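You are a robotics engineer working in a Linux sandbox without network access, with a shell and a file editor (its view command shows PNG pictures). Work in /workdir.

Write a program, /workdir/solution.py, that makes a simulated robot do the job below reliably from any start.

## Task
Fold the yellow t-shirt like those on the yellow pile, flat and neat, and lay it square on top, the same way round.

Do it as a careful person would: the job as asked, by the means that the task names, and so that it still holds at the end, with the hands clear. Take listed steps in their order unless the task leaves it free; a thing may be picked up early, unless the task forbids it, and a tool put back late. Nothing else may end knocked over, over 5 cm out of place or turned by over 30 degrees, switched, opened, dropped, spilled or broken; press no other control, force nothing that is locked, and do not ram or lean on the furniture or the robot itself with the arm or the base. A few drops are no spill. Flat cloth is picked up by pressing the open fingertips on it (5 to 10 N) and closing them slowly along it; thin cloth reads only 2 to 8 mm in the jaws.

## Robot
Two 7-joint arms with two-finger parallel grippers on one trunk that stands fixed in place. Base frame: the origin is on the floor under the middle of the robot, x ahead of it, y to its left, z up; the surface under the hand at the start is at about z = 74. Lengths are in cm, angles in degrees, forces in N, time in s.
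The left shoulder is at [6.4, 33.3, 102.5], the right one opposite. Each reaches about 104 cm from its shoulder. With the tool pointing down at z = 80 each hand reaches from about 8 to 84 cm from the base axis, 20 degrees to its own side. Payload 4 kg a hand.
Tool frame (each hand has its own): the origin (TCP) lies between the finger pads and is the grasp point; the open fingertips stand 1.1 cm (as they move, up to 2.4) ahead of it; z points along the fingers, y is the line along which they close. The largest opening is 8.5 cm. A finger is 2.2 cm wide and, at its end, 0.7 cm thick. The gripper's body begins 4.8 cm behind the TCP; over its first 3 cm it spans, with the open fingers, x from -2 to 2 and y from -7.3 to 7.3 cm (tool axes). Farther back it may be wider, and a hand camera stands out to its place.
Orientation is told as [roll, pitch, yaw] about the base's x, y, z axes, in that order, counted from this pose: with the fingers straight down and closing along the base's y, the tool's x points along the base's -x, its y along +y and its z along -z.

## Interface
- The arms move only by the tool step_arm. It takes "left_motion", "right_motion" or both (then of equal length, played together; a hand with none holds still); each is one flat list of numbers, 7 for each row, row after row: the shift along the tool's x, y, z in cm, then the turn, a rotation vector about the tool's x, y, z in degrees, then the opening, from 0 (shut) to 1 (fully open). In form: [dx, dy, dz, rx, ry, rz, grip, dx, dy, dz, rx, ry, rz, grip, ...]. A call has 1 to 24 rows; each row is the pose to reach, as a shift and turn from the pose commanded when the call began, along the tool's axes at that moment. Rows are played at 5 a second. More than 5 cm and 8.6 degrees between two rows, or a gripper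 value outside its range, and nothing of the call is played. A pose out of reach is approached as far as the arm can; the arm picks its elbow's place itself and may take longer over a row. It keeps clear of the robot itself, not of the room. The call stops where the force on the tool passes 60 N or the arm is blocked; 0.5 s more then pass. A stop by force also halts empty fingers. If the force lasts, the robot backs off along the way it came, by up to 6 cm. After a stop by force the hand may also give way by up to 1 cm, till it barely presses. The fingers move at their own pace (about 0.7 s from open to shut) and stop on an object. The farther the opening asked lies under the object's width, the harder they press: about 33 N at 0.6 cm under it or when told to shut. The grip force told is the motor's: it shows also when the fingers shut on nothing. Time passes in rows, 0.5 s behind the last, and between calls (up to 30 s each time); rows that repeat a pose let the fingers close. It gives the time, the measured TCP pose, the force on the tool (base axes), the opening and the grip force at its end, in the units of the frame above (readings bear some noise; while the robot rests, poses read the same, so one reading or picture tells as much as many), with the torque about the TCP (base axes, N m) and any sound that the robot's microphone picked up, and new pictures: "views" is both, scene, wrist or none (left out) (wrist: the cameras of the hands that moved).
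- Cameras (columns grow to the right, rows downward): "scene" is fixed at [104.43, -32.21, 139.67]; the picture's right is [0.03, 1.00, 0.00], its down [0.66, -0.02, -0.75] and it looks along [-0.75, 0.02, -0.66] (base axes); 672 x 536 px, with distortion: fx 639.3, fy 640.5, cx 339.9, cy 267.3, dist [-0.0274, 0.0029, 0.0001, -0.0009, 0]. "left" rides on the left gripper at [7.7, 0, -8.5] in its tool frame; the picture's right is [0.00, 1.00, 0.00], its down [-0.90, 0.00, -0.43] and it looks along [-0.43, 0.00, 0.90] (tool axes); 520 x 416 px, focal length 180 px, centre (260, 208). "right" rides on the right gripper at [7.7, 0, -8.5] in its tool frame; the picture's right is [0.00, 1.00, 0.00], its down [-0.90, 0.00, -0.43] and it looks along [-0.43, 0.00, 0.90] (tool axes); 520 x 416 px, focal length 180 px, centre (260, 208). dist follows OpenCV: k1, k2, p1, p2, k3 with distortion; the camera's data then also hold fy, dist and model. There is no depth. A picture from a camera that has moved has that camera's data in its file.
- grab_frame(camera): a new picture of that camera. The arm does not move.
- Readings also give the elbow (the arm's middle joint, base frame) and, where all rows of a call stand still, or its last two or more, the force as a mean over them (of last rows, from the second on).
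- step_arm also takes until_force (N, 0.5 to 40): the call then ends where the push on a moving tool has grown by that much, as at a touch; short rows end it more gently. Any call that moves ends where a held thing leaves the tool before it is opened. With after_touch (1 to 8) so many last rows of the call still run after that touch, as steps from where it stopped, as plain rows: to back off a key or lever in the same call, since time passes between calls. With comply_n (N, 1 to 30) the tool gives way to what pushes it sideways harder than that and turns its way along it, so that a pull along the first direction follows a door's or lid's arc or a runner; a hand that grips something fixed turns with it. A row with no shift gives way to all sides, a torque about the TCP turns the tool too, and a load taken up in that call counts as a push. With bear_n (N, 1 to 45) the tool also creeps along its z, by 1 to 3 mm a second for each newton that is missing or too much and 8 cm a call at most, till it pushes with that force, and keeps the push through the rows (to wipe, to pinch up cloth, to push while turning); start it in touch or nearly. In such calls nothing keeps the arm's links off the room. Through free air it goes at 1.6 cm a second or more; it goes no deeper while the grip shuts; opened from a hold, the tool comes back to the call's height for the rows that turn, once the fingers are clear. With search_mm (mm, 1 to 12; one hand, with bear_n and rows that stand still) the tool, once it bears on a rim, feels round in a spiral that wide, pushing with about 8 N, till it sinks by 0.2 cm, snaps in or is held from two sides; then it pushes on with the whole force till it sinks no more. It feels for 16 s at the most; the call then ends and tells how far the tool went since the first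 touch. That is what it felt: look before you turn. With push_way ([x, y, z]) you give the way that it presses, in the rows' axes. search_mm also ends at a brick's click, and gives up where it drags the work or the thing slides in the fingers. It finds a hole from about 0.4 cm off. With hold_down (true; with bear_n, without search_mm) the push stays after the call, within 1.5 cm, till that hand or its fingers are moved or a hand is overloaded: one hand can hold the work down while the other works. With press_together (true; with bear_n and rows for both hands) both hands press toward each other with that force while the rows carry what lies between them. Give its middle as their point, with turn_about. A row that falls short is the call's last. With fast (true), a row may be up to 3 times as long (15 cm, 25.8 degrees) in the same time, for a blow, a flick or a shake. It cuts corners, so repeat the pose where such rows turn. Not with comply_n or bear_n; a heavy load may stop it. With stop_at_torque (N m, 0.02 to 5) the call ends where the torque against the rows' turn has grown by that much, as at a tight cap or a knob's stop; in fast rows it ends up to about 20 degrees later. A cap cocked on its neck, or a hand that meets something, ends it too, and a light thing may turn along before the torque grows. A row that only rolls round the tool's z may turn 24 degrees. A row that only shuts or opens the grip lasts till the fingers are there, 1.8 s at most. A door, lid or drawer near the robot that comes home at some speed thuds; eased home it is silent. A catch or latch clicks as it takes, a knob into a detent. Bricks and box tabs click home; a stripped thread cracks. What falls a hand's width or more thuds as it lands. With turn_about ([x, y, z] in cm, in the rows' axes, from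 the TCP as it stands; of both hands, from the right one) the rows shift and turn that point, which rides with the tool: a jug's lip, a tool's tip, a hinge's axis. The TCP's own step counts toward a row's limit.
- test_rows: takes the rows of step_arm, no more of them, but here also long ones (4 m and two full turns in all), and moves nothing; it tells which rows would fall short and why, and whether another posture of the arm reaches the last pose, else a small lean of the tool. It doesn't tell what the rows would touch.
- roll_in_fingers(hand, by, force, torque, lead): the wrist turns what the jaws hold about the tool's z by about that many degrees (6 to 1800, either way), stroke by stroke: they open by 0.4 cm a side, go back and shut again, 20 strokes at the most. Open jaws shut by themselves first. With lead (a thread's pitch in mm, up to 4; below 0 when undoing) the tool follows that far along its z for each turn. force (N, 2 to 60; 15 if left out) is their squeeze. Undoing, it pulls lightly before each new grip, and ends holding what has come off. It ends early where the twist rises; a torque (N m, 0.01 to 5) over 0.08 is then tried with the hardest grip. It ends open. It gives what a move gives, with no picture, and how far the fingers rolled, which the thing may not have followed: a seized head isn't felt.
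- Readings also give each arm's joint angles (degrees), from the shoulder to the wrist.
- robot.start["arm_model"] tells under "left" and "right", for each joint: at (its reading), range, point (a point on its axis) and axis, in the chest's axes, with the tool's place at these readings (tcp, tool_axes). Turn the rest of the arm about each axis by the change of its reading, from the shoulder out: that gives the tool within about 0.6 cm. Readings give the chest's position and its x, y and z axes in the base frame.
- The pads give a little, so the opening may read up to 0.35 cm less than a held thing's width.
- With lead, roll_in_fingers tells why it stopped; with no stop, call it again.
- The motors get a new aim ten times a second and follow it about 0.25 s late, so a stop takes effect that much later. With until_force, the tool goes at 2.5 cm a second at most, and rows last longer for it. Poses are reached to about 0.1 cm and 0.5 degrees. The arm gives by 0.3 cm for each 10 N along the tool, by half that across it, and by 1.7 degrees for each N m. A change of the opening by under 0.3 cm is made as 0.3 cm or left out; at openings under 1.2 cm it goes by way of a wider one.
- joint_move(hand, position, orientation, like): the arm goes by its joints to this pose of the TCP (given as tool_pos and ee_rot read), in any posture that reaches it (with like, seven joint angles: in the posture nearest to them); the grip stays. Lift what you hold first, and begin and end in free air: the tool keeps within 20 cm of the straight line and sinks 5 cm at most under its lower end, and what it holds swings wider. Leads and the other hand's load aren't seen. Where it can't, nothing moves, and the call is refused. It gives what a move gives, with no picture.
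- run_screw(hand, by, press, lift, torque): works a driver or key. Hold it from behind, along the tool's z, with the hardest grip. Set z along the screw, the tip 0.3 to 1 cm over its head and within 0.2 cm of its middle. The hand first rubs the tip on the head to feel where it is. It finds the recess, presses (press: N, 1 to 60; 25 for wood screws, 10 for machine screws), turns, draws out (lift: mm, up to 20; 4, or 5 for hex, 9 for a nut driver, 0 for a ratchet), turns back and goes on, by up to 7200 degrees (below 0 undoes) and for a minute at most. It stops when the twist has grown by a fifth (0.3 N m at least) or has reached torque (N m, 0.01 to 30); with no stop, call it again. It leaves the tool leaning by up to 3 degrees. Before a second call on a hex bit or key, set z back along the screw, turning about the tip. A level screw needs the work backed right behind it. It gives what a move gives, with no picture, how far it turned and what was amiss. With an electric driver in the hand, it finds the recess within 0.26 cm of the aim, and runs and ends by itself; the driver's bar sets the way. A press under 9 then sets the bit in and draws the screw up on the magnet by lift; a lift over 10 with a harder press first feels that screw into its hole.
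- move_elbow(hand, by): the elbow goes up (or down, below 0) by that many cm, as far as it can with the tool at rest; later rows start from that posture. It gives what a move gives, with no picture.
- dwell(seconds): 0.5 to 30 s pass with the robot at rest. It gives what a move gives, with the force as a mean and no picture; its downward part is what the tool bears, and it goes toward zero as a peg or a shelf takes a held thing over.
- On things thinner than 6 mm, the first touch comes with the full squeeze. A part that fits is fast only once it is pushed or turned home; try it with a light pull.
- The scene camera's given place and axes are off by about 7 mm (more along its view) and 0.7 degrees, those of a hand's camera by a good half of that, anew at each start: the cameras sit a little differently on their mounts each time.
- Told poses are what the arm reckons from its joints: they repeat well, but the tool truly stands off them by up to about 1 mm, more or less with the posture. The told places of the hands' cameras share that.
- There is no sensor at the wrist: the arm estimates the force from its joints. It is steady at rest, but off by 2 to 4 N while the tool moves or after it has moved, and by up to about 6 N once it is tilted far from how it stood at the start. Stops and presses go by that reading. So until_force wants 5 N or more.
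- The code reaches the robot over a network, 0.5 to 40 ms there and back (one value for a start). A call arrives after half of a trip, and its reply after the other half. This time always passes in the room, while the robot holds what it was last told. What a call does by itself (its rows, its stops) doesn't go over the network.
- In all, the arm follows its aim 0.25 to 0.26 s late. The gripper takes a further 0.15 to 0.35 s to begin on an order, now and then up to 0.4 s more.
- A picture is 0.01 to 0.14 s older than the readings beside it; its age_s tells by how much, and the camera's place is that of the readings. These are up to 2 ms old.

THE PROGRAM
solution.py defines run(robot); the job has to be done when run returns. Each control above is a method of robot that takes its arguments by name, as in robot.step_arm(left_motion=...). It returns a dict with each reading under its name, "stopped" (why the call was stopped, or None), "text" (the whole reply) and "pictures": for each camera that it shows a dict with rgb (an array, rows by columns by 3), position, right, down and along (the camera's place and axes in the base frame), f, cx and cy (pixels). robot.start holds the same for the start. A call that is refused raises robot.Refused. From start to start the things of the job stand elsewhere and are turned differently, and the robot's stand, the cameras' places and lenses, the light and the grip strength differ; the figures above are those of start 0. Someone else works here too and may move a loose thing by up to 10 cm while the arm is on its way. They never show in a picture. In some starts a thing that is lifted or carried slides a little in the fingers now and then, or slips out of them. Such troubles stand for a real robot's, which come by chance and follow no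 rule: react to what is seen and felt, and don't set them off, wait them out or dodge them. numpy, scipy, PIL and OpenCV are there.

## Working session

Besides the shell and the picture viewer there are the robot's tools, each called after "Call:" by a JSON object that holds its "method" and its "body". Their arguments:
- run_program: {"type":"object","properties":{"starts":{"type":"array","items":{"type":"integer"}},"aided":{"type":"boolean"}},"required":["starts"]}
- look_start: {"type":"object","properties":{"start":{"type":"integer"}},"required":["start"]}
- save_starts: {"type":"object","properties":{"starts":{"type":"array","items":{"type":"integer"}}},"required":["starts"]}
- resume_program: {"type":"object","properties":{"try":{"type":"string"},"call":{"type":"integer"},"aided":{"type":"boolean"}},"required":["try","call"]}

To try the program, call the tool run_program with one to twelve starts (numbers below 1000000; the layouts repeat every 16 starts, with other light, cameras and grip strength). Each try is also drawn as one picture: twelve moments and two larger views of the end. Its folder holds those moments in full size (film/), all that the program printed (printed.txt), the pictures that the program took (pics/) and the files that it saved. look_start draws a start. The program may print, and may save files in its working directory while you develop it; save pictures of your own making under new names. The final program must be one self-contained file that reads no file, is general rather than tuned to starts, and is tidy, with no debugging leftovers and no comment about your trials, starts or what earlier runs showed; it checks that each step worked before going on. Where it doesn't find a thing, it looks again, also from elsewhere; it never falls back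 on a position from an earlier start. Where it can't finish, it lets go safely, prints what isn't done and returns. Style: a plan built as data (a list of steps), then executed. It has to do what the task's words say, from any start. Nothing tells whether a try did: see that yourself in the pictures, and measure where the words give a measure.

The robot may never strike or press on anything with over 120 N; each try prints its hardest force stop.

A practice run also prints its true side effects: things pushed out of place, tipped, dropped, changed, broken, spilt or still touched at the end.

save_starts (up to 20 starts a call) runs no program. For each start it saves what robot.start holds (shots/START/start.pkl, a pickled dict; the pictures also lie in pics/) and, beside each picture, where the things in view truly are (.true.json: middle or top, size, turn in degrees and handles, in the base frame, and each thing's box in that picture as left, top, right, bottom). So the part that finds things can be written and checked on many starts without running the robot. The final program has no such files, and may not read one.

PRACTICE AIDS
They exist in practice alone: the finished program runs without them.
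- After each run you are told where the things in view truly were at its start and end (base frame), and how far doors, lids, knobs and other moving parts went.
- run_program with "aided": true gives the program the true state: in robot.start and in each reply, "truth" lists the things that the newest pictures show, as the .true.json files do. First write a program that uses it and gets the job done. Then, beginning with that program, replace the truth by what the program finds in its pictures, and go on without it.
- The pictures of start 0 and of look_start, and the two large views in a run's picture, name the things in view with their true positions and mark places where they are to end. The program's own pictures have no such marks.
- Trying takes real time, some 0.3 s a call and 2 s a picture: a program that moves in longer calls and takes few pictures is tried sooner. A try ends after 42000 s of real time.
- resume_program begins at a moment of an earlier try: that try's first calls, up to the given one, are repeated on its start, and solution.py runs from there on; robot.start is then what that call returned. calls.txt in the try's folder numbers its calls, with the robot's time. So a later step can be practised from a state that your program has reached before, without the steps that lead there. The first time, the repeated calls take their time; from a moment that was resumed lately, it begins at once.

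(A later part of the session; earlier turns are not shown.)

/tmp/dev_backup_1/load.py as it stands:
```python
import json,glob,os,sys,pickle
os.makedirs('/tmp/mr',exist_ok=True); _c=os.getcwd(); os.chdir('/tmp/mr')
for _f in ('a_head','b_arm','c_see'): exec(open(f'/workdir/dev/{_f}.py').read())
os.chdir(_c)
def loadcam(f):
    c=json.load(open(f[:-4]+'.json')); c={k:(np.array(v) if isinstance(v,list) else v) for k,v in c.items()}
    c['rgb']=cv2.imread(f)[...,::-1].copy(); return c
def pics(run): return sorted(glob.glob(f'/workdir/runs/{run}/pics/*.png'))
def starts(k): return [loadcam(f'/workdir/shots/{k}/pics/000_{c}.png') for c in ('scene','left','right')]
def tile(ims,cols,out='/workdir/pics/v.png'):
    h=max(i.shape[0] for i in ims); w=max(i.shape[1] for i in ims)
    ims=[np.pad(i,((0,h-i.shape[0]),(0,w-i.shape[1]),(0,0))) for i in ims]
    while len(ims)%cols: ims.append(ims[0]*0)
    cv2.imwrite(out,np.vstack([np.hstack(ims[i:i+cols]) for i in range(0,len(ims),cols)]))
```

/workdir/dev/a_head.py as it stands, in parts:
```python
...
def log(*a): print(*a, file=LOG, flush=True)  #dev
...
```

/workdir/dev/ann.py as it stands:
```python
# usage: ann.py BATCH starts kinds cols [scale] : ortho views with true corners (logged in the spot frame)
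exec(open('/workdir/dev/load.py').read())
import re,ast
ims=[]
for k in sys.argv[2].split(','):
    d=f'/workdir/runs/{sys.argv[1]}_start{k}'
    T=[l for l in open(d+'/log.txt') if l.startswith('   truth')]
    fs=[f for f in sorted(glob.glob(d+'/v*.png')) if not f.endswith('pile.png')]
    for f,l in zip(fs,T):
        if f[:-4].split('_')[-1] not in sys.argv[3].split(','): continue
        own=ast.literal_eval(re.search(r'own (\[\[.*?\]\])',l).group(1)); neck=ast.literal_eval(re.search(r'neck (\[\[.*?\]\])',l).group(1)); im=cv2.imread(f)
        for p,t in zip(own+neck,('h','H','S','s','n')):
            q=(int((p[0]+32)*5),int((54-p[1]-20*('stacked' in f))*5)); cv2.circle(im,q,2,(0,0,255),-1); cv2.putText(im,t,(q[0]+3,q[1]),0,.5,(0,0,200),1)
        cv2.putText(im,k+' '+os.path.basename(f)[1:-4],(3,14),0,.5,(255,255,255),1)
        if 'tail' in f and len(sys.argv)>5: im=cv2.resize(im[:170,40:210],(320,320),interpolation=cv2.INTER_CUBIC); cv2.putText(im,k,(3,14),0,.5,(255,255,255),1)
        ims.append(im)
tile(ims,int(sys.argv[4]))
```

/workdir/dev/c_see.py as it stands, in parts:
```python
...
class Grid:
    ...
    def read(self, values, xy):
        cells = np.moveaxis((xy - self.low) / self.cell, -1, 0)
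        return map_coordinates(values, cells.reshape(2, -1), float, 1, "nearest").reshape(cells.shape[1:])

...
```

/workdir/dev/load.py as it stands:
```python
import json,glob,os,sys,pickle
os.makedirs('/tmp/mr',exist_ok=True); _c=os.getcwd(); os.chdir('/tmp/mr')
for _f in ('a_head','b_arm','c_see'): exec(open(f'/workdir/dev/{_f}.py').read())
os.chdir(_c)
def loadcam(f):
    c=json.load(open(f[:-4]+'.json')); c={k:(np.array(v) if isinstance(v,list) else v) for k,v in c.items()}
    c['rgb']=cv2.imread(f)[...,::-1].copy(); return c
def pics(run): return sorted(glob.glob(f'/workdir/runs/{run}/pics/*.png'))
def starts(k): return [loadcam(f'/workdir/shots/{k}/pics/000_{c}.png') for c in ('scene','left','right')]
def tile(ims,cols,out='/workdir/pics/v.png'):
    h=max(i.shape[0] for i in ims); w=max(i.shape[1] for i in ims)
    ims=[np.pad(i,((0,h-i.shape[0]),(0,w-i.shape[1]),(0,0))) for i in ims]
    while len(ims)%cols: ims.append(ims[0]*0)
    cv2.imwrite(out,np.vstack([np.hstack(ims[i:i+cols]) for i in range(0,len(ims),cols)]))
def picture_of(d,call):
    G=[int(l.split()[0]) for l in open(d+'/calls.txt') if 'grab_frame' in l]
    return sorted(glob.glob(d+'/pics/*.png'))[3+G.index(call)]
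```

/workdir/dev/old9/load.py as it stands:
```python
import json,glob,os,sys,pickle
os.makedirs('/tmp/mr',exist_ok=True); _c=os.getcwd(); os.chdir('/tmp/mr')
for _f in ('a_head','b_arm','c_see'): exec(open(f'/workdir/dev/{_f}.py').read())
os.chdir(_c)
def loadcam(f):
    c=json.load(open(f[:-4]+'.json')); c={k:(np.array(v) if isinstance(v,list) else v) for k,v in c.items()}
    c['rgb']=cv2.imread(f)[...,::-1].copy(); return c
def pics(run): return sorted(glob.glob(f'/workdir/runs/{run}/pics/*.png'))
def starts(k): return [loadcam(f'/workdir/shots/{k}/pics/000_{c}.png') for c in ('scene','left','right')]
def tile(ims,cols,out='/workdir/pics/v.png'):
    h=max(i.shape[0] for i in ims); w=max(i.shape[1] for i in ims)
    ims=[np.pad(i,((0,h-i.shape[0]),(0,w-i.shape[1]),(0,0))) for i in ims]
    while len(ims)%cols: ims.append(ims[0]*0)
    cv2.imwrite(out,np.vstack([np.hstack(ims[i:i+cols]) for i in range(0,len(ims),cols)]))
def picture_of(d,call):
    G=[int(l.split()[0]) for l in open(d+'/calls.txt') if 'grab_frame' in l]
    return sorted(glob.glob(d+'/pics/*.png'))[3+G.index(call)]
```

Call:
{"method": "run_program", "body": {"starts": [34,35,36,37,39,40,41,42,43,44,46,47], "aided": true}}

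```text
start 34: the program ran to its end; ended at 413 s after 190 calls; force stops 0; side effects: wj pile was pushed out of place; picture: runs/012_start34/film.png
truly, at the start (base frame, cm): yellow t-shirt middle [59.9, -32.5, 76.6], its own corners (two of the hem, then the upper outer ends) [[61.1, -34.0, 74.1], [61.3, -27.3, 74.1], [61.4, -23.1, 74.5], [61.4, -42.3, 74.1]], the middle of its top edge [66.1, -22.9, 74.1], 24% lying open; folded yellow t-shirt middle [42.4, -68.7, 79.2], turned -168.0 degrees; folded yellow t-shirt middle [42.5, -69.3, 77.1], turned -167.0 degrees; folded yellow t-shirt middle [42.9, -68.6, 75.0], turned -170.0 degrees
truly, at the end (base frame, cm): yellow t-shirt middle [71.4, -37.4, 74.7], its own corners (two of the hem, then the upper outer ends) [[51.7, -22.8, 75.9], [75.9, -17.9, 74.4], [89.1, -42.3, 75.6], [52.5, -51.9, 74.2]], the middle of its top edge [77.9, -53.6, 74.5], 80% lying open
Could not spread the shirt face up: the shirt does not come to lie flat.
Could not draw the shirt out: the shirt's far end is out of reach.
Could not draw the shirt out: the shirt's far end is out of reach.
Could not spread the shirt face up: the shirt does not come to lie flat.
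Could not spread the shirt face up: the shirt does not come to lie flat.

start 35: the program ran to its end; ended at 412 s after 179 calls; force stops 0; side effects: wj pile was pushed out of place; wj tee is still touched; picture: runs/012_start35/film.png
truly, at the start (base frame, cm): yellow t-shirt middle [63.3, -42.4, 76.6], its own corners (two of the hem, then the upper outer ends) [[64.6, -43.8, 74.1], [64.2, -37.1, 74.1], [63.9, -32.9, 74.5], [65.8, -52.0, 74.1]], the middle of its top edge [68.6, -32.2, 74.1], 24% lying open; folded yellow t-shirt middle [50.3, -70.9, 79.2], turned -141.0 degrees; folded yellow t-shirt middle [50.5, -72.1, 77.1], turned -140.0 degrees; folded yellow t-shirt middle [50.3, -71.4, 75.0], turned -143.0 degrees
truly, at the end (base frame, cm): yellow t-shirt middle [67.1, -31.5, 76.3], its own corners (two of the hem, then the upper outer ends) [[45.3, -38.6, 75.2], [55.8, -28.8, 74.5], [81.9, -12.9, 84.1], [59.2, -49.2, 74.1]], the middle of its top edge [72.6, -29.7, 74.2], 42% lying open; folded yellow t-shirt middle [37.1, -58.8, 75.0], turned -144.0 degrees; folded yellow t-shirt middle [36.7, -57.9, 79.2], turned -143.0 degrees; folded yellow t-shirt middle [36.9, -59.1, 77.1], turned -141.0 degrees; returns tray middle [99.7, -5.0, 77.5], turned -131.0 degrees
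Could not spread the shirt face up: the shirt does not lie open.
Could not fold the shirt in half: the cloth has slipped from the fingers.
Could not spread the shirt face up: the shirt does not lie open.

start 36: the program ran to its end; ended at 376 s after 164 calls; force stops 0; side effects: wj pile was pushed out of place; wj tee is still touched; picture: runs/012_start36/film.png
truly, at the start (base frame, cm): yellow t-shirt middle [65.3, -46.4, 76.6], its own corners (two of the hem, then the upper outer ends) [[65.8, -48.2, 74.1], [68.7, -42.2, 74.1], [70.5, -38.4, 74.5], [62.8, -56.0, 74.1]], the middle of its top edge [74.9, -40.0, 74.1], 24% lying open
truly, at the end (base frame, cm): yellow t-shirt middle [66.3, -34.5, 76.4], its own corners (two of the hem, then the upper outer ends) [[82.1, -15.6, 84.2], [63.7, -33.0, 74.6], [54.9, -51.4, 75.8], [62.1, -33.1, 74.1]], the middle of its top edge [55.9, -42.9, 76.5], 36% lying open; returns tray middle [103.2, -8.5, 77.5], turned -131.0 degrees; folded yellow t-shirt middle [29.6, -65.6, 75.0], turned -128.0 degrees; folded yellow t-shirt middle [29.1, -65.8, 77.1], turned -124.0 degrees; folded yellow t-shirt middle [27.9, -65.4, 79.2], turned -126.0 degrees
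Could not pick up the shirt: stopped in row 6 (right hand): the held thing left the tool; the commanded pose is now the measured one.
Could not spread the shirt face up: the shirt does not lie open.
Could not spread the shirt face up: an arm fell short.

start 37: the program ran to its end; ended at 391 s after 194 calls; force stops 0; side effects: wj pile was pushed out of place; wj tee is still touched; picture: runs/012_start37/film.png
truly, at the start (base frame, cm): yellow t-shirt middle [60.1, -48.2, 76.6], its own corners (two of the hem, then the upper outer ends) [[60.2, -50.1, 74.1], [64.3, -44.9, 74.1], [66.9, -41.6, 74.5], [55.5, -57.0, 74.1]], the middle of its top edge [70.9, -44.1, 74.1], 24% lying open; folded yellow t-shirt middle [41.3, -68.4, 79.2], turned -108.0 degrees; folded yellow t-shirt middle [41.8, -69.2, 77.1], turned -107.0 degrees; folded yellow t-shirt middle [41.4, -68.5, 75.0], turned -109.0 degrees
truly, at the end (base frame, cm): yellow t-shirt middle [63.0, -41.8, 77.0], its own corners (two of the hem, then the upper outer ends) [[62.5, -34.2, 74.9], [72.4, -33.5, 74.2], [75.3, -24.7, 76.6], [50.8, -55.7, 86.4]], the middle of its top edge [68.0, -47.7, 75.1], 30% lying open; folded yellow t-shirt middle [30.8, -63.6, 79.2], turned -105.0 degrees; folded yellow t-shirt middle [31.4, -64.2, 77.1], turned -104.0 degrees; folded yellow t-shirt middle [31.7, -63.8, 75.0], turned -107.0 degrees; returns tray middle [99.7, -12.0, 77.5], turned -131.0 degrees
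Could not fold the shirt in half: the cloth has slipped from the fingers.
Could not spread the shirt face up: the shirt does not lie open.
Could not spread the shirt face up: the shirt does not lie open.
Could not spread the shirt face up: the shirt does not come to lie flat.

start 39: the program ran to its end; ended at 415 s after 191 calls; force stops 0; side effects: wj pile was pushed out of place; picture: runs/012_start39/film.png
truly, at the start (base frame, cm): yellow t-shirt middle [65.9, -41.1, 76.6], its own corners (two of the hem, then the upper outer ends) [[66.7, -42.8, 74.1], [68.5, -36.4, 74.1], [69.7, -32.3, 74.5], [65.1, -51.0, 74.1]], the middle of its top edge [74.3, -33.2, 74.1], 24% lying open; folded yellow t-shirt middle [41.8, -70.6, 79.2], turned -152.0 degrees; folded yellow t-shirt middle [41.8, -71.8, 77.1], turned -151.0 degrees; folded yellow t-shirt middle [42.1, -70.8, 75.0], turned -153.0 degrees
truly, at the end (base frame, cm): yellow t-shirt middle [75.5, -38.6, 74.7], its own corners (two of the hem, then the upper outer ends) [[64.0, -16.4, 74.2], [56.6, -30.4, 74.2], [74.3, -56.6, 74.2], [73.3, -45.0, 75.9]], the middle of its top edge [94.7, -45.8, 74.4], 70% lying open
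Could not spread the shirt face up: the cloth has slipped from the fingers.
Could not draw the shirt out: the shirt's far end is out of reach.
Could not draw the shirt out: the shirt's far end is out of reach.
Could not draw the shirt out: the shirt's far end is out of reach.
Could not open the shirt out: no second hold shows within reach.
Could not open the shirt out: an arm fell short.
Could not spread the shirt face up: the shirt does not come to lie flat.

start 40: the program ran to its end; ended at 410 s after 182 calls; force stops 0; side effects: wj pile was pushed out of place; wj tee is still touched; picture: runs/012_start40/film.png
truly, at the start (base frame, cm): yellow t-shirt middle [64.9, 20.4, 76.6], its own corners (two of the hem, then the upper outer ends) [[66.7, 19.7, 74.1], [63.6, 25.6, 74.1], [61.7, 29.4, 74.5], [71.0, 12.7, 74.1]], the middle of its top edge [65.6, 31.9, 74.1], 24% lying open; folded yellow t-shirt middle [70.5, -21.8, 79.2], turned -91.0 degrees; folded yellow t-shirt middle [71.6, -22.0, 77.1], turned -90.0 degrees; folded yellow t-shirt middle [70.9, -21.7, 75.0], turned -93.0 degrees
truly, at the end (base frame, cm): yellow t-shirt middle [65.0, 16.7, 75.8], its own corners (two of the hem, then the upper outer ends) [[44.0, 8.0, 73.1], [47.8, 21.6, 75.5], [63.0, 25.2, 74.1], [73.2, -4.5, 75.6]], the middle of its top edge [68.7, 18.9, 75.6], 49% lying open; returns tray middle [74.0, 67.0, 77.5], turned -86.0 degrees
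Could not fold the shirt's sides onto the pile: stopped in row 8 (left hand): the held thing left the tool; the commanded pose is now the measured one.
Could not open the shirt out: the cloth has slipped from the fingers.
Could not open the shirt out: the cloth has slipped from the fingers.

start 41: the program ran to its end; ended at 383 s after 173 calls; force stops 0; side effects: wj pile was pushed out of place; wj tee is still touched; picture: runs/012_start41/film.png
truly, at the start (base frame, cm): yellow t-shirt middle [66.3, -44.6, 76.6], its own corners (two of the hem, then the upper outer ends) [[66.5, -46.5, 74.1], [70.3, -41.0, 74.1], [72.6, -37.5, 74.5], [62.4, -53.7, 74.1]], the middle of its top edge [76.7, -39.8, 74.1], 24% lying open; folded yellow t-shirt middle [41.1, -84.2, 79.2], turned -134.0 degrees; folded yellow t-shirt middle [41.9, -85.1, 77.1], turned -133.0 degrees; folded yellow t-shirt middle [41.6, -84.3, 75.0], turned -136.0 degrees
truly, at the end (base frame, cm): yellow t-shirt middle [78.2, -36.0, 74.9], its own corners (two of the hem, then the upper outer ends) [[70.3, -36.2, 74.8], [64.9, -15.8, 75.3], [57.7, -46.0, 74.8], [85.6, -39.7, 75.8]], the middle of its top edge [79.9, -37.0, 74.2], 47% lying open; returns tray middle [99.7, -12.0, 77.5], turned -131.0 degrees
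Could not spread the shirt face up: the shirt does not lie open.
Could not spread the shirt face up: the shirt does not lie open.
Could not spread the shirt face up: the shirt does not lie open.

start 42: the program ran to its end; ended at 402 s after 180 calls; force stops 0; side effects: wj tee is still touched; picture: runs/012_start42/film.png
truly, at the start (base frame, cm): yellow t-shirt middle [63.4, -6.5, 76.6], its own corners (two of the hem, then the upper outer ends) [[65.2, -7.0, 74.1], [61.5, -1.5, 74.1], [59.1, 2.0, 74.5], [70.4, -13.5, 74.1]], the middle of its top edge [62.7, 5.0, 74.1], 24% lying open; folded yellow t-shirt middle [67.7, -48.5, 79.2], turned -105.0 degrees; folded yellow t-shirt middle [68.5, -49.4, 77.1], turned -104.0 degrees; folded yellow t-shirt middle [68.0, -48.6, 75.0], turned -106.0 degrees; returns tray middle [74.0, 47.0, 77.5], turned -86.0 degrees
truly, at the end (base frame, cm): yellow t-shirt middle [70.6, -1.3, 76.7], its own corners (two of the hem, then the upper outer ends) [[67.9, 17.3, 81.9], [69.1, 2.4, 74.1], [63.3, -22.7, 76.9], [76.1, 6.3, 74.6]], the middle of its top edge [74.3, -12.7, 74.2], 41% lying open; folded yellow t-shirt middle [67.9, -48.0, 79.2], turned -107.0 degrees; folded yellow t-shirt middle [68.0, -48.6, 75.0], turned -106.0 degrees; folded yellow t-shirt middle [68.6, -49.0, 77.1], turned -105.0 degrees; returns tray middle [74.0, 47.0, 77.5], turned -86.0 degrees
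Could not spread the shirt face up: the shirt does not come to lie flat.
Could not spread the shirt face up: the shirt does not lie open.
Could not spread the shirt face up: the shirt does not lie open.

start 43: the program ran to its end; ended at 381 s after 180 calls; force stops 0; side effects: wj pile was pushed out of place; wj tee is still touched; picture: runs/012_start43/film.png
truly, at the start (base frame, cm): yellow t-shirt middle [63.8, -27.7, 76.6], its own corners (two of the hem, then the upper outer ends) [[64.4, -29.5, 74.1], [66.7, -23.2, 74.1], [68.1, -19.2, 74.5], [62.2, -37.5, 74.1]], the middle of its top edge [72.7, -20.4, 74.1], 24% lying open; folded yellow t-shirt middle [42.6, -68.3, 79.2], turned -164.0 degrees; folded yellow t-shirt middle [42.8, -68.9, 77.1], turned -163.0 degrees; folded yellow t-shirt middle [43.1, -68.1, 75.0], turned -165.0 degrees
truly, at the end (base frame, cm): yellow t-shirt middle [73.2, -44.0, 74.7], its own corners (two of the hem, then the upper outer ends) [[64.0, -47.6, 74.2], [82.4, -63.6, 75.3], [53.5, -53.6, 74.7], [80.9, -22.4, 74.7]], the middle of its top edge [64.4, -30.3, 74.2], 57% lying open; folded yellow t-shirt middle [37.5, -58.0, 79.2], turned -164.0 degrees; folded yellow t-shirt middle [38.3, -58.3, 75.0], turned -166.0 degrees; folded yellow t-shirt middle [37.8, -58.6, 77.1], turned -163.0 degrees; shoe box middle [61.5, -98.3, 79.2], turned -49.0 degrees
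Could not spread the shirt face up: the cloth has slipped from the fingers.
Could not open the shirt out: an arm fell short.
Could not spread the shirt face up: the shirt does not lie open.
Could not open the shirt out: an arm fell short.

start 44: the program ran to its end; ended at 382 s after 181 calls; force stops 0; side effects: wj pile was pushed out of place; wj tee is still touched; picture: runs/012_start44/film.png
truly, at the start (base frame, cm): yellow t-shirt middle [64.1, -39.9, 76.6], its own corners (two of the hem, then the upper outer ends) [[65.3, -41.4, 74.1], [65.4, -34.7, 74.1], [65.5, -30.5, 74.5], [65.8, -49.7, 74.1]], the middle of its top edge [70.2, -30.2, 74.1], 24% lying open; folded yellow t-shirt middle [49.7, -71.1, 79.2], turned -140.0 degrees; folded yellow t-shirt middle [50.0, -72.2, 77.1], turned -139.0 degrees; folded yellow t-shirt middle [49.8, -71.5, 75.0], turned -142.0 degrees
truly, at the end (base frame, cm): yellow t-shirt middle [64.1, -37.5, 76.6], its own corners (two of the hem, then the upper outer ends) [[74.9, -36.5, 75.7], [77.5, -21.7, 75.5], [75.2, -21.3, 74.3], [49.4, -56.4, 84.8]], the middle of its top edge [58.1, -38.3, 74.3], 37% lying open; folded yellow t-shirt middle [37.1, -60.7, 79.2], turned -141.0 degrees; folded yellow t-shirt middle [37.4, -61.8, 77.1], turned -140.0 degrees; folded yellow t-shirt middle [37.8, -61.4, 75.0], turned -143.0 degrees; returns tray middle [99.7, -12.0, 77.5], turned -131.0 degrees
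Could not spread the shirt face up: the cloth has slipped from the fingers.
Could not spread the shirt face up: the shirt does not lie open.
Could not open the shirt out: stopped in row 2 (left hand): the arm was blocked; the commanded pose is now the measured one.

start 46: the program ran to its end; ended at 421 s after 189 calls; force stops 0; side effects: wj tee is still touched; picture: runs/012_start46/film.png
truly, at the start (base frame, cm): yellow t-shirt middle [58.0, -49.2, 76.6], its own corners (two of the hem, then the upper outer ends) [[58.2, -51.1, 74.1], [62.0, -45.6, 74.1], [64.3, -42.1, 74.5], [54.2, -58.3, 74.1]], the middle of its top edge [68.4, -44.3, 74.1], 24% lying open
truly, at the end (base frame, cm): yellow t-shirt middle [61.9, -43.1, 77.0], its own corners (two of the hem, then the upper outer ends) [[78.2, -32.9, 76.8], [77.9, -27.5, 75.4], [63.6, -41.5, 74.1], [54.6, -53.7, 75.1]], the middle of its top edge [48.8, -53.6, 81.5], 34% lying open; returns tray middle [99.7, -12.0, 77.5], turned -131.0 degrees; folded yellow t-shirt middle [32.3, -78.6, 79.2], turned -107.0 degrees; folded yellow t-shirt middle [32.9, -79.3, 77.1], turned -105.0 degrees; folded yellow t-shirt middle [32.4, -78.7, 75.0], turned -108.0 degrees
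Could not open the shirt out: stopped in row 8 (left hand): the held thing left the tool; the commanded pose is now the measured one.
Could not draw the shirt out: the shirt's far end is out of reach.
Could not spread the shirt face up: the shirt does not come to lie flat.
Could not spread the shirt face up: the shirt does not come to lie flat.

start 47: the program ran to its end; ended at 329 s after 166 calls; force stops 0; side effects: none; picture: runs/012_start47/film.png
truly, at the start (base frame, cm): yellow t-shirt middle [75.0, -18.7, 76.6], its own corners (two of the hem, then the upper outer ends) [[76.3, -20.1, 74.1], [76.0, -13.4, 74.1], [75.8, -9.2, 74.5], [77.3, -28.3, 74.1]], the middle of its top edge [80.5, -8.6, 74.1], 24% lying open; folded yellow t-shirt middle [65.9, -53.1, 79.2], turned -166.0 degrees; folded yellow t-shirt middle [66.0, -53.7, 77.1], turned -165.0 degrees; folded yellow t-shirt middle [66.4, -53.0, 75.0], turned -168.0 degrees
truly, at the end (base frame, cm): yellow t-shirt middle [64.9, -53.3, 81.7], its own corners (two of the hem, then the upper outer ends) [[66.3, -62.0, 80.4], [67.6, -60.2, 80.4], [67.0, -56.4, 80.3], [61.7, -53.9, 82.1]], the middle of its top edge [69.9, -63.5, 80.2], 26% lying open; folded yellow t-shirt middle [65.6, -52.9, 79.2], turned -167.0 degrees; folded yellow t-shirt middle [65.8, -53.5, 77.1], turned -166.0 degrees; folded yellow t-shirt middle [65.7, -52.7, 75.0], turned -166.0 degrees
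The shirt lies folded on the pile.
```

```bash
cd /workdir; cat > dev/brief.sh <<'EOF'
b=$1; shift
for s in "$@"; do echo "--- $s"; grep "^start\|SETBACK\|FLAT\|HALVED n\|holds\|tauten\|corner [lr]\|   tail\|lead\|felt\|ON PILE\|SHORT\|Trace" runs/${b}_start$s/log.txt | sed 's/np.float64//g; s/ F \[.*\] w/ w/; s/ middle \[[^]]*\]//; s/; the commanded.*//' | cut -c1-175; done
EOF
bash dev/brief.sh 012 34 35 36 37 39 40
```

```text
--- 34
start 7 {'again': True, 'redo': False, 'more': 1.2, 'near': 1.9, 'stop': 375}
   lead neck False
   tail 37.6 True
   tail 44.8 False
   tauten 42.9 -> 48.6 taut False w 0.18 0.22
   corner left False [5.1, 21.4] 36.4 effort 0.2
   tauten 34.5 -> 40.9 taut True w 0.48 0.22
[69] t=144.6 FLAT top 2.73 max 5.4 low 2.18 wrinkles 0.37 area 997 print 0 at [0.1, 21.2] turn -77
   holds [('hem', (24.4), [[10.9, 4.9], [-14.1, 0.8]]), ('sleeve', (63.2), [[14.9, 33.5], [-7.6, 32.8]])]
   SETBACK the shirt does not come to lie flat
   lead sleeve True
   tail 27.9 True
   tail 43.0 True
   SETBACK the shirt's far end is out of reach
   SETBACK the shirt's far end is out of reach
   tail 36.5 False
   tauten 34.7 -> 40.9 taut True w 0.22 0.41
   corner right False [-5.0, 15.7] 29.6 effort 0.0
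   tauten 28.8 -> 36.8 taut True w 0.22 0.48
[148] t=314.6 FLAT top 1.27 max 2.8 low 4.34 wrinkles 0.36 area 1164 print 64 at [-1.7, 26.6] turn -119
   holds [('hem', (17.7), [[-1.9, 3.0], [13.3, 8.0]]), ('shoulder', (71.7), [[-13.5, 36.1], [13.4, 36.3]])]
   SETBACK the shirt does not come to lie flat
   lead sleeve True
   tail 39.0 False
   tauten 37.2 -> 47.5 taut True w 0.44 0.44
   corner left False [-1.0, 17.6] 28.5 effort 0.6
   tauten 27.0 -> 35.7 taut True w 0.37 0.44
[189] t=412.8 FLAT top 0.76 max 1.7 low 2.43 wrinkles 0.55 area 1248 print 0 at [0.5, 23.2] turn -101
   holds [('hem', (33.4), [[12.2, 5.2], [-12.4, 7.6]]), ('shoulder', (63.2), [[13.3, 35.8], [-13.8, 37.2]])]
   SETBACK the shirt does not come to lie flat
--- 35
start 7 {'again': True, 'redo': False, 'more': 1.2, 'near': 1.9, 'stop': 375}
   lead neck False
   tail 41.1 True
   tail 46.5 False
   tauten 44.7 -> 48.9 taut False w 0.24 0.52
   corner left False [4.9, 25.8] 39.1 effort 0.2
   tauten 37.1 -> 44.8 taut True w 0.32 0.44
[69] t=152.4 FLAT top 1.35 max 3.4 low 7.29 wrinkles 0.16 area 981 print 0 at [-1.2, 26.4] turn 3
   SETBACK the shirt does not lie open
   lead shoulder True
   tail 39.9 True
   tail 39.1 False
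   tauten 37.5 -> 48.7 taut False w 0.28 0.44
   corner left False [-0.9, 18.3] 29.8 effort 0.8
   tauten 28.0 -> 34.8 taut True w 0.48 0.36
[120] t=277.8 FLAT top 0.50 max 1.0 low 2.06 wrinkles 0.13 area 1300 print 85 at [-0.7, 26.7] turn -106
   holds [('hem', (3.1), [[-9.9, 5.1], [12.4, 6.3]]), ('shoulder', (63.1), [[-13.8, 37.0], [13.6, 37.1]])]
   tauten 21.1 -> 25.8 taut True w 0.48 0.28
[133] t=316.1 FLAT top 0.41 max 0.7 low 1.58 wrinkles 0.10 area 1263 print 82 at [0.3, 26.5] turn -8
   tauten 26.6 -> 32.6 taut True w 0.0 0.36
   SETBACK the cloth has slipped from the fingers
[146] t=341.8 FLAT top 2.86 max 5.7 low 7.34 wrinkles 0.37 area 728 print 10 at [-0.0, 23.8] turn -63
   SETBACK the shirt does not lie open
   lead None False
   tail 41.8 True
   tail 45.5 False
--- 36
start 6 {'again': False, 'redo': True, 'more': 0.6, 'near': 1.9, 'stop': 375}
   lead neck False
   SETBACK stopped in row 6 (right hand): the held thing left the tool
   lead None False
   tail 42.3 True
   tail 46.1 False
   tauten 44.2 -> 48.9 taut False w 0.48 0.28
   corner left False [-0.9, 30.3] 38.4 effort 0.6
   tauten 36.2 -> 43.1 taut True w 0.32 0.28
[80] t=175.2 FLAT top 1.05 max 2.8 low 6.78 wrinkles 0.15 area 1062 print 86 at [-4.0, 26.3] turn -143
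   SETBACK the shirt does not lie open
   lead shoulder True
   tail 33.9 True
   tail 42.3 False
   tauten 40.6 -> 48.7 taut False w 0.32 0.28
   corner left False [-1.0, 18.9] 30.1 effort 1.0
   tauten 27.9 -> 35.2 taut True w 0.28 0.28
[131] t=297.8 FLAT top 0.85 max 2.2 low 1.84 wrinkles 0.21 area 1267 print 59 at [-1.7, 28.3] turn 99
   holds [('hem', (63.2), [[-13.3, 5.6], [13.4, 4.4]]), ('shoulder', (10.1), [[-13.1, 37.0], [13.9, 37.5]])]
   tauten 26.0 -> 31.5 taut True w 0.32 0.4
   SHORT clock: 319.1 left hand out of reach, approached as far as the arm can: row 11 (row 11: the arm would meet the other arm; short by 1.4 cm and 1.0 degrees) left joints 
   SETBACK an arm fell short
   SHORT clock: 324.6 left hand out of reach, approached as far as the arm can: row 5 (row 5: the arm would meet the other arm; short by 3.1 cm and 0.0 degrees) left joints al
   tail 40.5 True
   tail 45.9 False
--- 37
start 13 {'again': False, 'redo': True, 'more': 0.6, 'near': 1.9, 'stop': 375}
   lead neck False
   tail 35.5 False
   tauten 33.6 -> 45.1 taut False w 0.44 0.4
   corner right True [13.1, 24.1] 25.9 effort 0.0
   tauten 24.7 -> 28.7 taut True w 0.4 0.23
[59] t=118.3 FLAT top 0.58 max 1.4 low 1.69 wrinkles 0.23 area 1250 print 78 at [0.1, 26.0] turn 10
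   tauten 26.9 -> 32.9 taut True w 0.27 0.0
   SETBACK the cloth has slipped from the fingers
[72] t=143.2 FLAT top 1.72 max 3.2 low 6.14 wrinkles 0.39 area 864 print 45 at [2.5, 26.0] turn 113
   SETBACK the shirt does not lie open
   lead None False
   tail 45.2 True
   tail 41.1 False
   tauten 39.3 -> 48.7 taut False w 0.32 0.23
   corner left False [-0.9, 24.2] 33.7 effort 0.9
   tauten 31.1 -> 42.3 taut True w 0.23 0.21
[123] t=246.9 FLAT top 2.56 max 7.3 low 7.92 wrinkles 0.49 area 809 print 80 at [0.0, 23.2] turn 110
   SETBACK the shirt does not lie open
   lead shoulder True
   tail 43.7 True
   tail 44.3 False
   tauten 42.6 -> 49.0 taut False w 0.21 0.32
   corner left False [5.0, 30.4] 42.4 effort 0.4
   tauten 40.5 -> 46.0 taut True w 0.32 0.32
[174] t=353.8 FLAT top 1.20 max 3.6 low 5.20 wrinkles 0.19 area 1098 print 1 at [-0.5, 25.4] turn -4
   holds [('hem', (149.1), [[13.6, 11.1], [-14.1, 9.9]]), ('shoulder', (139.4), [[15.3, 36.9], [-14.3, 37.6]])]
   SETBACK the shirt does not come to lie flat
   lead sleeve True
   tail 42.7 False
--- 39
start 6 {'again': False, 'redo': True, 'more': 0.6, 'near': 1.9, 'stop': 375}
   lead neck False
   tail 40.0 False
   tauten 38.3 -> 48.4 taut False w 0.27 0.2
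   corner right True [15.5, 18.3] 20.3 effort 0.0
   tauten 18.4 -> 23.2 taut True w 0.27 0.27
[58] t=119.1 FLAT top 0.88 max 2.0 low 1.45 wrinkles 0.18 area 1258 print 78 at [-1.2, 25.5] turn -4
   holds [('shoulder', (0.4), [[-12.6, 34.2], [12.7, 37.4]]), ('hem', (0.3), [[-10.2, 2.3], [11.7, 3.0]])]
   tauten 26.0 -> 33.6 taut True w 0.37 0.0
   SETBACK the cloth has slipped from the fingers
   lead None False
   SETBACK the shirt's far end is out of reach
   SETBACK the shirt's far end is out of reach
   SETBACK the shirt's far end is out of reach
   lead None False
   tail 37.1 True
   tail 41.2 False
   tauten 39.7 -> 46.9 taut True w 0.37 0.37
   corner left False [-5.6, 15.7] 23.5 effort 112.4
   SETBACK no second hold shows within reach
   tail 41.9 False
   tauten 40.2 -> 46.8 taut True w 0.31 0.37
   corner left False [4.9, 17.4] 32.9 effort 0.7
   SHORT clock: 338.2 left joints allow a turn about the tool's z of: [180.0, -190.0]
   SETBACK an arm fell short
   tail 44.3 False
   tauten 42.7 -> 48.5 taut False w 0.37 0.37
   corner left False [4.8, 20.0] 35.3 effort 0.6
   tauten 34.3 -> 40.7 taut True w 0.37 0.37
[190] t=414.2 FLAT top 1.66 max 3.2 low 1.50 wrinkles 0.32 area 1069 print 5 at [0.3, 20.8] turn -86
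   holds [('hem', (17.8), [[13.5, 5.7], [-11.6, 2.7]]), ('sleeve', (63.5), [[12.3, 34.3], [-9.2, 32.6]])]
   SETBACK the shirt does not come to lie flat
--- 40
start 8 {'again': False, 'redo': True, 'more': 1.2, 'near': 1.9, 'stop': 375}
   lead neck False
   tail 36.5 False
   tauten 35.1 -> 46.3 taut True w 0.31 0.27
   corner right True [10.5, 22.6] 25.7 effort 0.0
   tauten 23.6 -> 28.7 taut True w 0.31 0.31
[60] t=142.5 FLAT top 0.77 max 2.2 low 1.05 wrinkles 0.21 area 1299 print 76 at [0.3, 26.1] turn -2
   holds [('shoulder', (0.3), [[-13.0, 36.1], [13.5, 37.7]]), ('hem', (0.0), [[-13.8, 2.5], [12.1, 4.7]])]
   tauten 23.6 -> 32.3 taut True w 0.37 0.31
[72] t=175.2 FLAT top 0.32 max 1.0 low 0.76 wrinkles 0.12 area 1419 print 84 at [0.2, 26.8] turn -3
   tauten 26.9 -> 29.9 taut True w 0.37 0.31
[86] t=204.2 HALVED near 20.9 far [41.1, 42.2, 42.7, 40.5] sides [15.8, 16.2] crooked 0.06 wrinkles 0.07 print 88
[92] t=207.9 HALVED near 20.8 far [40.9, 42.0, 42.7, 40.3] sides [15.8, 16.2] crooked 0.08 wrinkles 0.10 print 89
   SETBACK stopped in row 8 (left hand): the held thing left the tool
   tail 26.7 True
   tail 45.3 True
   tail 45.1 False
   tauten 43.6 -> 49.0 taut False w 0.37 0.37
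   corner right False [-0.8, 31.4] 40.3 effort 0.0
   tauten 38.1 -> 46.1 taut True w 0.37 0.0
   SETBACK the cloth has slipped from the fingers
   tail 46.1 False
   tauten 44.3 -> 48.9 taut False w 0.37 0.41
   corner right False [-0.5, 31.2] 40.0 effort 0.0
   tauten 37.6 -> 46.8 taut True w 0.0 0.48
   SETBACK the cloth has slipped from the fingers
```

```bash
cd /workdir; bash dev/brief.sh 012 41 42 43 44 46 47
```

```text
--- 41
start 0 {'again': False, 'redo': True, 'more': 0, 'near': 1.9, 'stop': 375}
   lead neck False
   tail 35.1 False
   tauten 33.2 -> 42.6 taut True w 0.28 0.33
   corner right True [16.7, 13.6] 14.3 effort 0.0
   tauten 11.9 -> 14.9 taut True w 0.28 0.25
[70] t=153.1 FLAT top 3.58 max 9.0 low 6.40 wrinkles 0.13 area 683 print 0 at [-1.4, 23.5] turn 12
   SETBACK the shirt does not lie open
   lead hem True
   tail 39.6 False
   tauten 37.8 -> 42.4 taut True w 0.28 0.33
   corner right False [4.3, 20.8] 26.5 effort 0.0
   tauten 24.9 -> 32.7 taut True w 0.28 0.35
[110] t=246.7 FLAT top 2.47 max 6.4 low 4.16 wrinkles 0.30 area 923 print 0 at [1.6, 21.4] turn 41
   SETBACK the shirt does not lie open
   lead shoulder True
   tail 34.5 True
   tail 43.7 False
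   tauten 41.8 -> 48.5 taut False w 0.33 0.28
   corner left False [0.1, 26.4] 35.9 effort 0.8
   tauten 34.1 -> 43.6 taut True w 0.33 0.28
[161] t=364.5 FLAT top 3.31 max 9.2 low 4.60 wrinkles 0.08 area 697 print 62 at [4.8, 29.4] turn -61
   SETBACK the shirt does not lie open
   lead shoulder True
--- 42
start 10 {'again': True, 'redo': False, 'more': 0, 'near': 1.3, 'stop': 375}
   lead neck False
   tail 40.8 True
   tail 43.2 False
   tauten 41.2 -> 48.6 taut False w 0.24 0.44
   corner left False [3.8, 16.9] 32.8 effort 0.0
   tauten 31.6 -> 38.9 taut True w 0.48 0.44
[58] t=123.6 FLAT top 1.20 max 2.4 low 1.31 wrinkles 0.16 area 1194 print 0 at [0.9, 21.4] turn -79
   holds [('hem', (31.4), [[11.2, 2.0], [-12.9, 2.8]]), ('sleeve', (50.7), [[20.3, 30.5], [-9.6, 32.8]])]
   SETBACK the shirt does not come to lie flat
   lead sleeve True
   tail 29.7 False
   tauten 27.9 -> 39.6 taut False w 0.48 0.48
   corner left False [-0.8, 22.7] 29.6 effort 0.0
   tauten 27.3 -> 36.2 taut True w 0.2 0.48
[98] t=217.9 FLAT top 4.17 max 9.3 low 10.23 wrinkles 0.48 area 604 print 0 at [-1.1, 26.8] turn -8
   SETBACK the shirt does not lie open
   lead shoulder True
   tail 43.1 True
   tail 45.0 False
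   tauten 43.4 -> 48.9 taut False w 0.41 0.41
   corner left False [4.6, 25.1] 38.4 effort 0.0
   tauten 37.6 -> 45.0 taut True w 0.31 0.48
[149] t=332.5 FLAT top 1.27 max 3.7 low 6.96 wrinkles 0.20 area 1006 print 0 at [-1.0, 26.0] turn 3
   SETBACK the shirt does not lie open
   lead shoulder True
   tail 42.1 True
   tail 40.6 False
--- 43
start 6 {'again': False, 'redo': True, 'more': 0.6, 'near': 1.9, 'stop': 375}
   lead neck False
   tail 36.9 False
   tauten 35.2 -> 46.5 taut False w 0.24 0.28
   corner right True [10.2, 24.4] 27.7 effort 0.0
   tauten 26.3 -> 30.7 taut True w 0.24 0.24
[59] t=115.6 FLAT top 0.65 max 1.7 low 2.20 wrinkles 0.26 area 1298 print 79 at [0.7, 26.1] turn -4
   holds [('shoulder', (0.1), [[-12.8, 35.5], [13.4, 37.2]]), ('hem', (2.0), [[-13.0, 1.5], [6.9, 4.9]])]
   tauten 26.5 -> 31.3 taut True w 0.0 0.36
   SETBACK the cloth has slipped from the fingers
   lead None False
   tail 44.3 True
   tail 45.0 False
   tauten 43.1 -> 48.8 taut False w 0.2 0.44
   corner left False [-3.8, 19.3] 28.2 effort 1.0
   SHORT clock: 219.1 left joints allow a turn about the tool's z of: [210.0, -210.0]
   SETBACK an arm fell short
   tail 43.2 False
   tauten 41.7 -> 48.6 taut False w 0.28 0.44
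   corner left False [-1.1, 16.3] 28.4 effort 0.9
   tauten 26.0 -> 31.3 taut True w 0.4 0.44
[138] t=295.3 FLAT top 4.48 max 8.2 low 5.28 wrinkles 0.39 area 607 print 40 at [4.7, 23.1] turn -64
   SETBACK the shirt does not lie open
   lead shoulder True
   tail 39.7 True
   tail 42.7 False
   tauten 40.9 -> 48.3 taut False w 0.52 0.48
   corner left False [-1.0, 20.3] 30.8 effort 0.7
   SHORT clock: 380.8 left joints allow a turn about the tool's z of: [200.0, -200.0]
   SETBACK an arm fell short
--- 44
start 11 {'again': False, 'redo': True, 'more': 0.6, 'near': 1.3, 'stop': 375}
   lead neck False
   tail 41.3 False
   tauten 39.7 -> 47.8 taut True w 0.2 0.24
   corner right True [7.7, 23.3] 28.2 effort 0.0
   tauten 27.2 -> 31.1 taut True w 0.2 0.28
[58] t=114.8 FLAT top 2.29 max 4.1 low 2.65 wrinkles 0.42 area 957 print 26 at [-4.3, 27.4] turn -3
   holds [('sleeve', (0.3), [[-11.5, 32.7], [8.5, 32.3]]), ('hem', (0.2), [[-13.6, 6.2], [11.8, 5.4]])]
   tauten 20.0 -> 34.0 taut False w 0.72 0.2
[70] t=150.4 FLAT top 1.01 max 3.5 low 4.53 wrinkles 0.35 area 1054 print 56 at [-4.4, 29.8] turn -4
   holds [('hem', (0.2), [[-13.3, 7.9], [12.7, 10.7]]), ('shoulder', (0.3), [[-13.8, 36.0], [12.3, 37.5]])]
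   tauten 25.3 -> 31.1 taut True w 0.32 0.0
   SETBACK the cloth has slipped from the fingers
   lead None False
   tail 38.5 True
   tail 45.3 False
   tauten 43.5 -> 49.0 taut False w 0.32 0.32
   corner left False [-1.0, 23.2] 33.1 effort 1.0
   tauten 31.1 -> 36.8 taut True w 0.24 0.32
[130] t=275.7 FLAT top 1.96 max 5.6 low 6.20 wrinkles 0.19 area 905 print 0 at [-0.6, 24.5] turn 85
   SETBACK the shirt does not lie open
   lead shoulder True
   tail 42.2 True
   tail 45.9 False
   tauten 44.3 -> 49.0 taut False w 0.32 0.32
   corner left False [5.0, 28.8] 41.3 effort 0.4
   SETBACK stopped in row 2 (left hand): the arm was blocked
   tail 45.4 False
--- 46
start 6 {'again': False, 'redo': True, 'more': 0.6, 'near': 1.9, 'stop': 375}
   lead neck False
   tail 36.1 False
   tauten 34.2 -> 45.8 taut False w 0.53 0.33
   corner right True [12.5, 23.1] 25.3 effort 0.0
   tauten 23.6 -> 26.7 taut True w 0.47 0.33
   SETBACK stopped in row 8 (left hand): the held thing left the tool
   SETBACK the shirt's far end is out of reach
   tail 42.6 False
   tauten 40.9 -> 48.8 taut False w 0.45 0.25
   corner right False [-4.9, 20.2] 35.6 effort 0.0
   tauten 35.1 -> 39.8 taut True w 0.35 0.45
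[84] t=183.4 FLAT top 2.74 max 7.2 low 3.29 wrinkles 0.31 area 995 print 2 at [-2.0, 19.2] turn -50
   holds [('hem', (85.4), [[11.0, 11.8], [-24.3, 10.3]]), ('sleeve', (82.5), [[10.7, 24.2], [-13.8, 24.5]])]
   SETBACK the shirt does not come to lie flat
   lead sleeve True
   tail 25.3 True
   tail 43.1 True
   tail 43.6 False
   tauten 42.2 -> 48.9 taut False w 0.28 0.4
   corner right False [0.9, 27.3] 36.1 effort 0.0
   tauten 34.1 -> 36.5 taut True w 0.28 0.33
[146] t=328.5 FLAT top 1.63 max 5.3 low 2.82 wrinkles 0.22 area 1071 print 0 at [-0.5, 22.0] turn -82
   holds [('hem', (27.1), [[5.0, 1.7], [-12.6, 3.1]]), ('sleeve', (63.2), [[17.1, 29.2], [-10.6, 32.7]])]
   SETBACK the shirt does not come to lie flat
   lead sleeve True
   tail 27.9 True
   tail 36.6 True
   tail 40.1 False
--- 47
start 0 {'again': False, 'redo': True, 'more': 0, 'near': 1.9, 'stop': 375}
   lead neck False
   tail 40.5 False
   tauten 38.8 -> 47.0 taut True w 0.29 0.24
   corner right True [17.5, 17.4] 18.3 effort 0.0
   tauten 16.7 -> 21.0 taut True w 0.29 0.19
[59] t=133.1 FLAT top 0.90 max 2.5 low 2.79 wrinkles 0.29 area 1142 print 81 at [-1.6, 23.9] turn -16
   holds [('shoulder', (0.2), [[-12.7, 34.6], [11.9, 37.6]]), ('hem', (0.3), [[-5.5, 0.5], [14.1, 5.8]])]
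   tauten 24.7 -> 29.1 taut True w 0.31 0.41
[76] t=170.9 FLAT top 0.61 max 1.8 low 1.08 wrinkles 0.21 area 1310 print 86 at [0.5, 26.8] turn 9
   holds [('hem', (0.3), [[-13.8, 3.8], [12.7, 4.1]]), ('shoulder', (0.1), [[-13.1, 37.3], [14.3, 35.8]])]
   tauten 26.0 -> 31.5 taut True w 0.29 0.41
[88] t=203.7 FLAT top 0.49 max 1.4 low 0.90 wrinkles 0.13 area 1332 print 90 at [-0.1, 26.1] turn -4
   tauten 26.9 -> 31.3 taut True w 0.36 0.29
[103] t=236.3 HALVED near 20.4 far [40.4, 41.2, 41.7, 39.7] sides [15.3, 16.9] crooked 0.10 wrinkles 0.23 print 92
[109] t=240.5 HALVED near 20.4 far [40.3, 41.3, 41.9, 39.8] sides [15.2, 16.9] crooked 0.11 wrinkles 0.19 print 92
[131] t=273.0 ON PILE x [-8.5, 9.1] y [-10.8, 11.2] half [9.4, 11.6] overhang -0.3 print off -1.0 0.6 wrinkles 0.47 overlap [0.6, 0.3]
   felt [0.8, 0.8, 0.8, 0.9]
[150] t=301.1 ON PILE x [-8.5, 9.4] y [-10.7, 11.5] half [9.4, 11.6] overhang -0.0 print off -0.3 0.9 wrinkles 0.40 overlap [0.5, 1.2]
```

```bash
cd /workdir; python3 dev/ann.py 012 37,39,40,41,43,44,46,47 corner,flat 6; python3 - <<'EOF'
import cv2
im=cv2.imread('/workdir/pics/v.png'); print(im.shape)
EOF
cat > dev/ann2.py <<'EOF'
# usage: ann2.py BATCH kinds cols scale start:maxcall|start:a-b ...
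exec(open('/workdir/dev/load.py').read())
import re,ast
ims=[]; sc=float(sys.argv[4])
for spec in sys.argv[5:]:
    k,rng=(spec.split(':')+['9999'])[:2]; a,b=([0]+[int(x) for x in rng.split('-')])[-2:]
    d=f'/workdir/runs/{sys.argv[1]}_start{k}'
    T=[l for l in open(d+'/log.txt') if l.startswith('   truth')]
    fs=[f for f in sorted(glob.glob(d+'/v*.png')) if not f.endswith('pile.png')]
    for f,l in zip(fs,T):
        c=int(os.path.basename(f)[1:4])
        if f[:-4].split('_')[-1] not in sys.argv[2].split(',') or not a<=c<=b: continue
        own=ast.literal_eval(re.search(r'own (\[\[.*?\]\])',l).group(1)); neck=ast.literal_eval(re.search(r'neck (\[\[.*?\]\])',l).group(1)); im=cv2.imread(f)
        im=cv2.resize(im,None,fx=sc,fy=sc,interpolation=cv2.INTER_CUBIC)
        for p,t in zip(own+neck,('h','H','S','s','n')):
            q=(int((p[0]+32)*5*sc),int((54-p[1]-20*('stacked' in f))*5*sc)); cv2.circle(im,q,2,(0,0,255),-1); cv2.putText(im,t,(q[0]+3,q[1]),0,.5,(0,0,200),1)
        cv2.putText(im,k+' '+os.path.basename(f)[1:-4],(3,14),0,.5,(255,255,255),1)
        ims.append(im)
tile(ims,int(sys.argv[3])); print(len(ims))
EOF
python3 dev/ann2.py 012 tail,corner,flat 6 1 37:60 39:60 40:61 41:71 43:60 44:60 46:50 47:60
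```

```text
(2560, 1920, 3)
23
```

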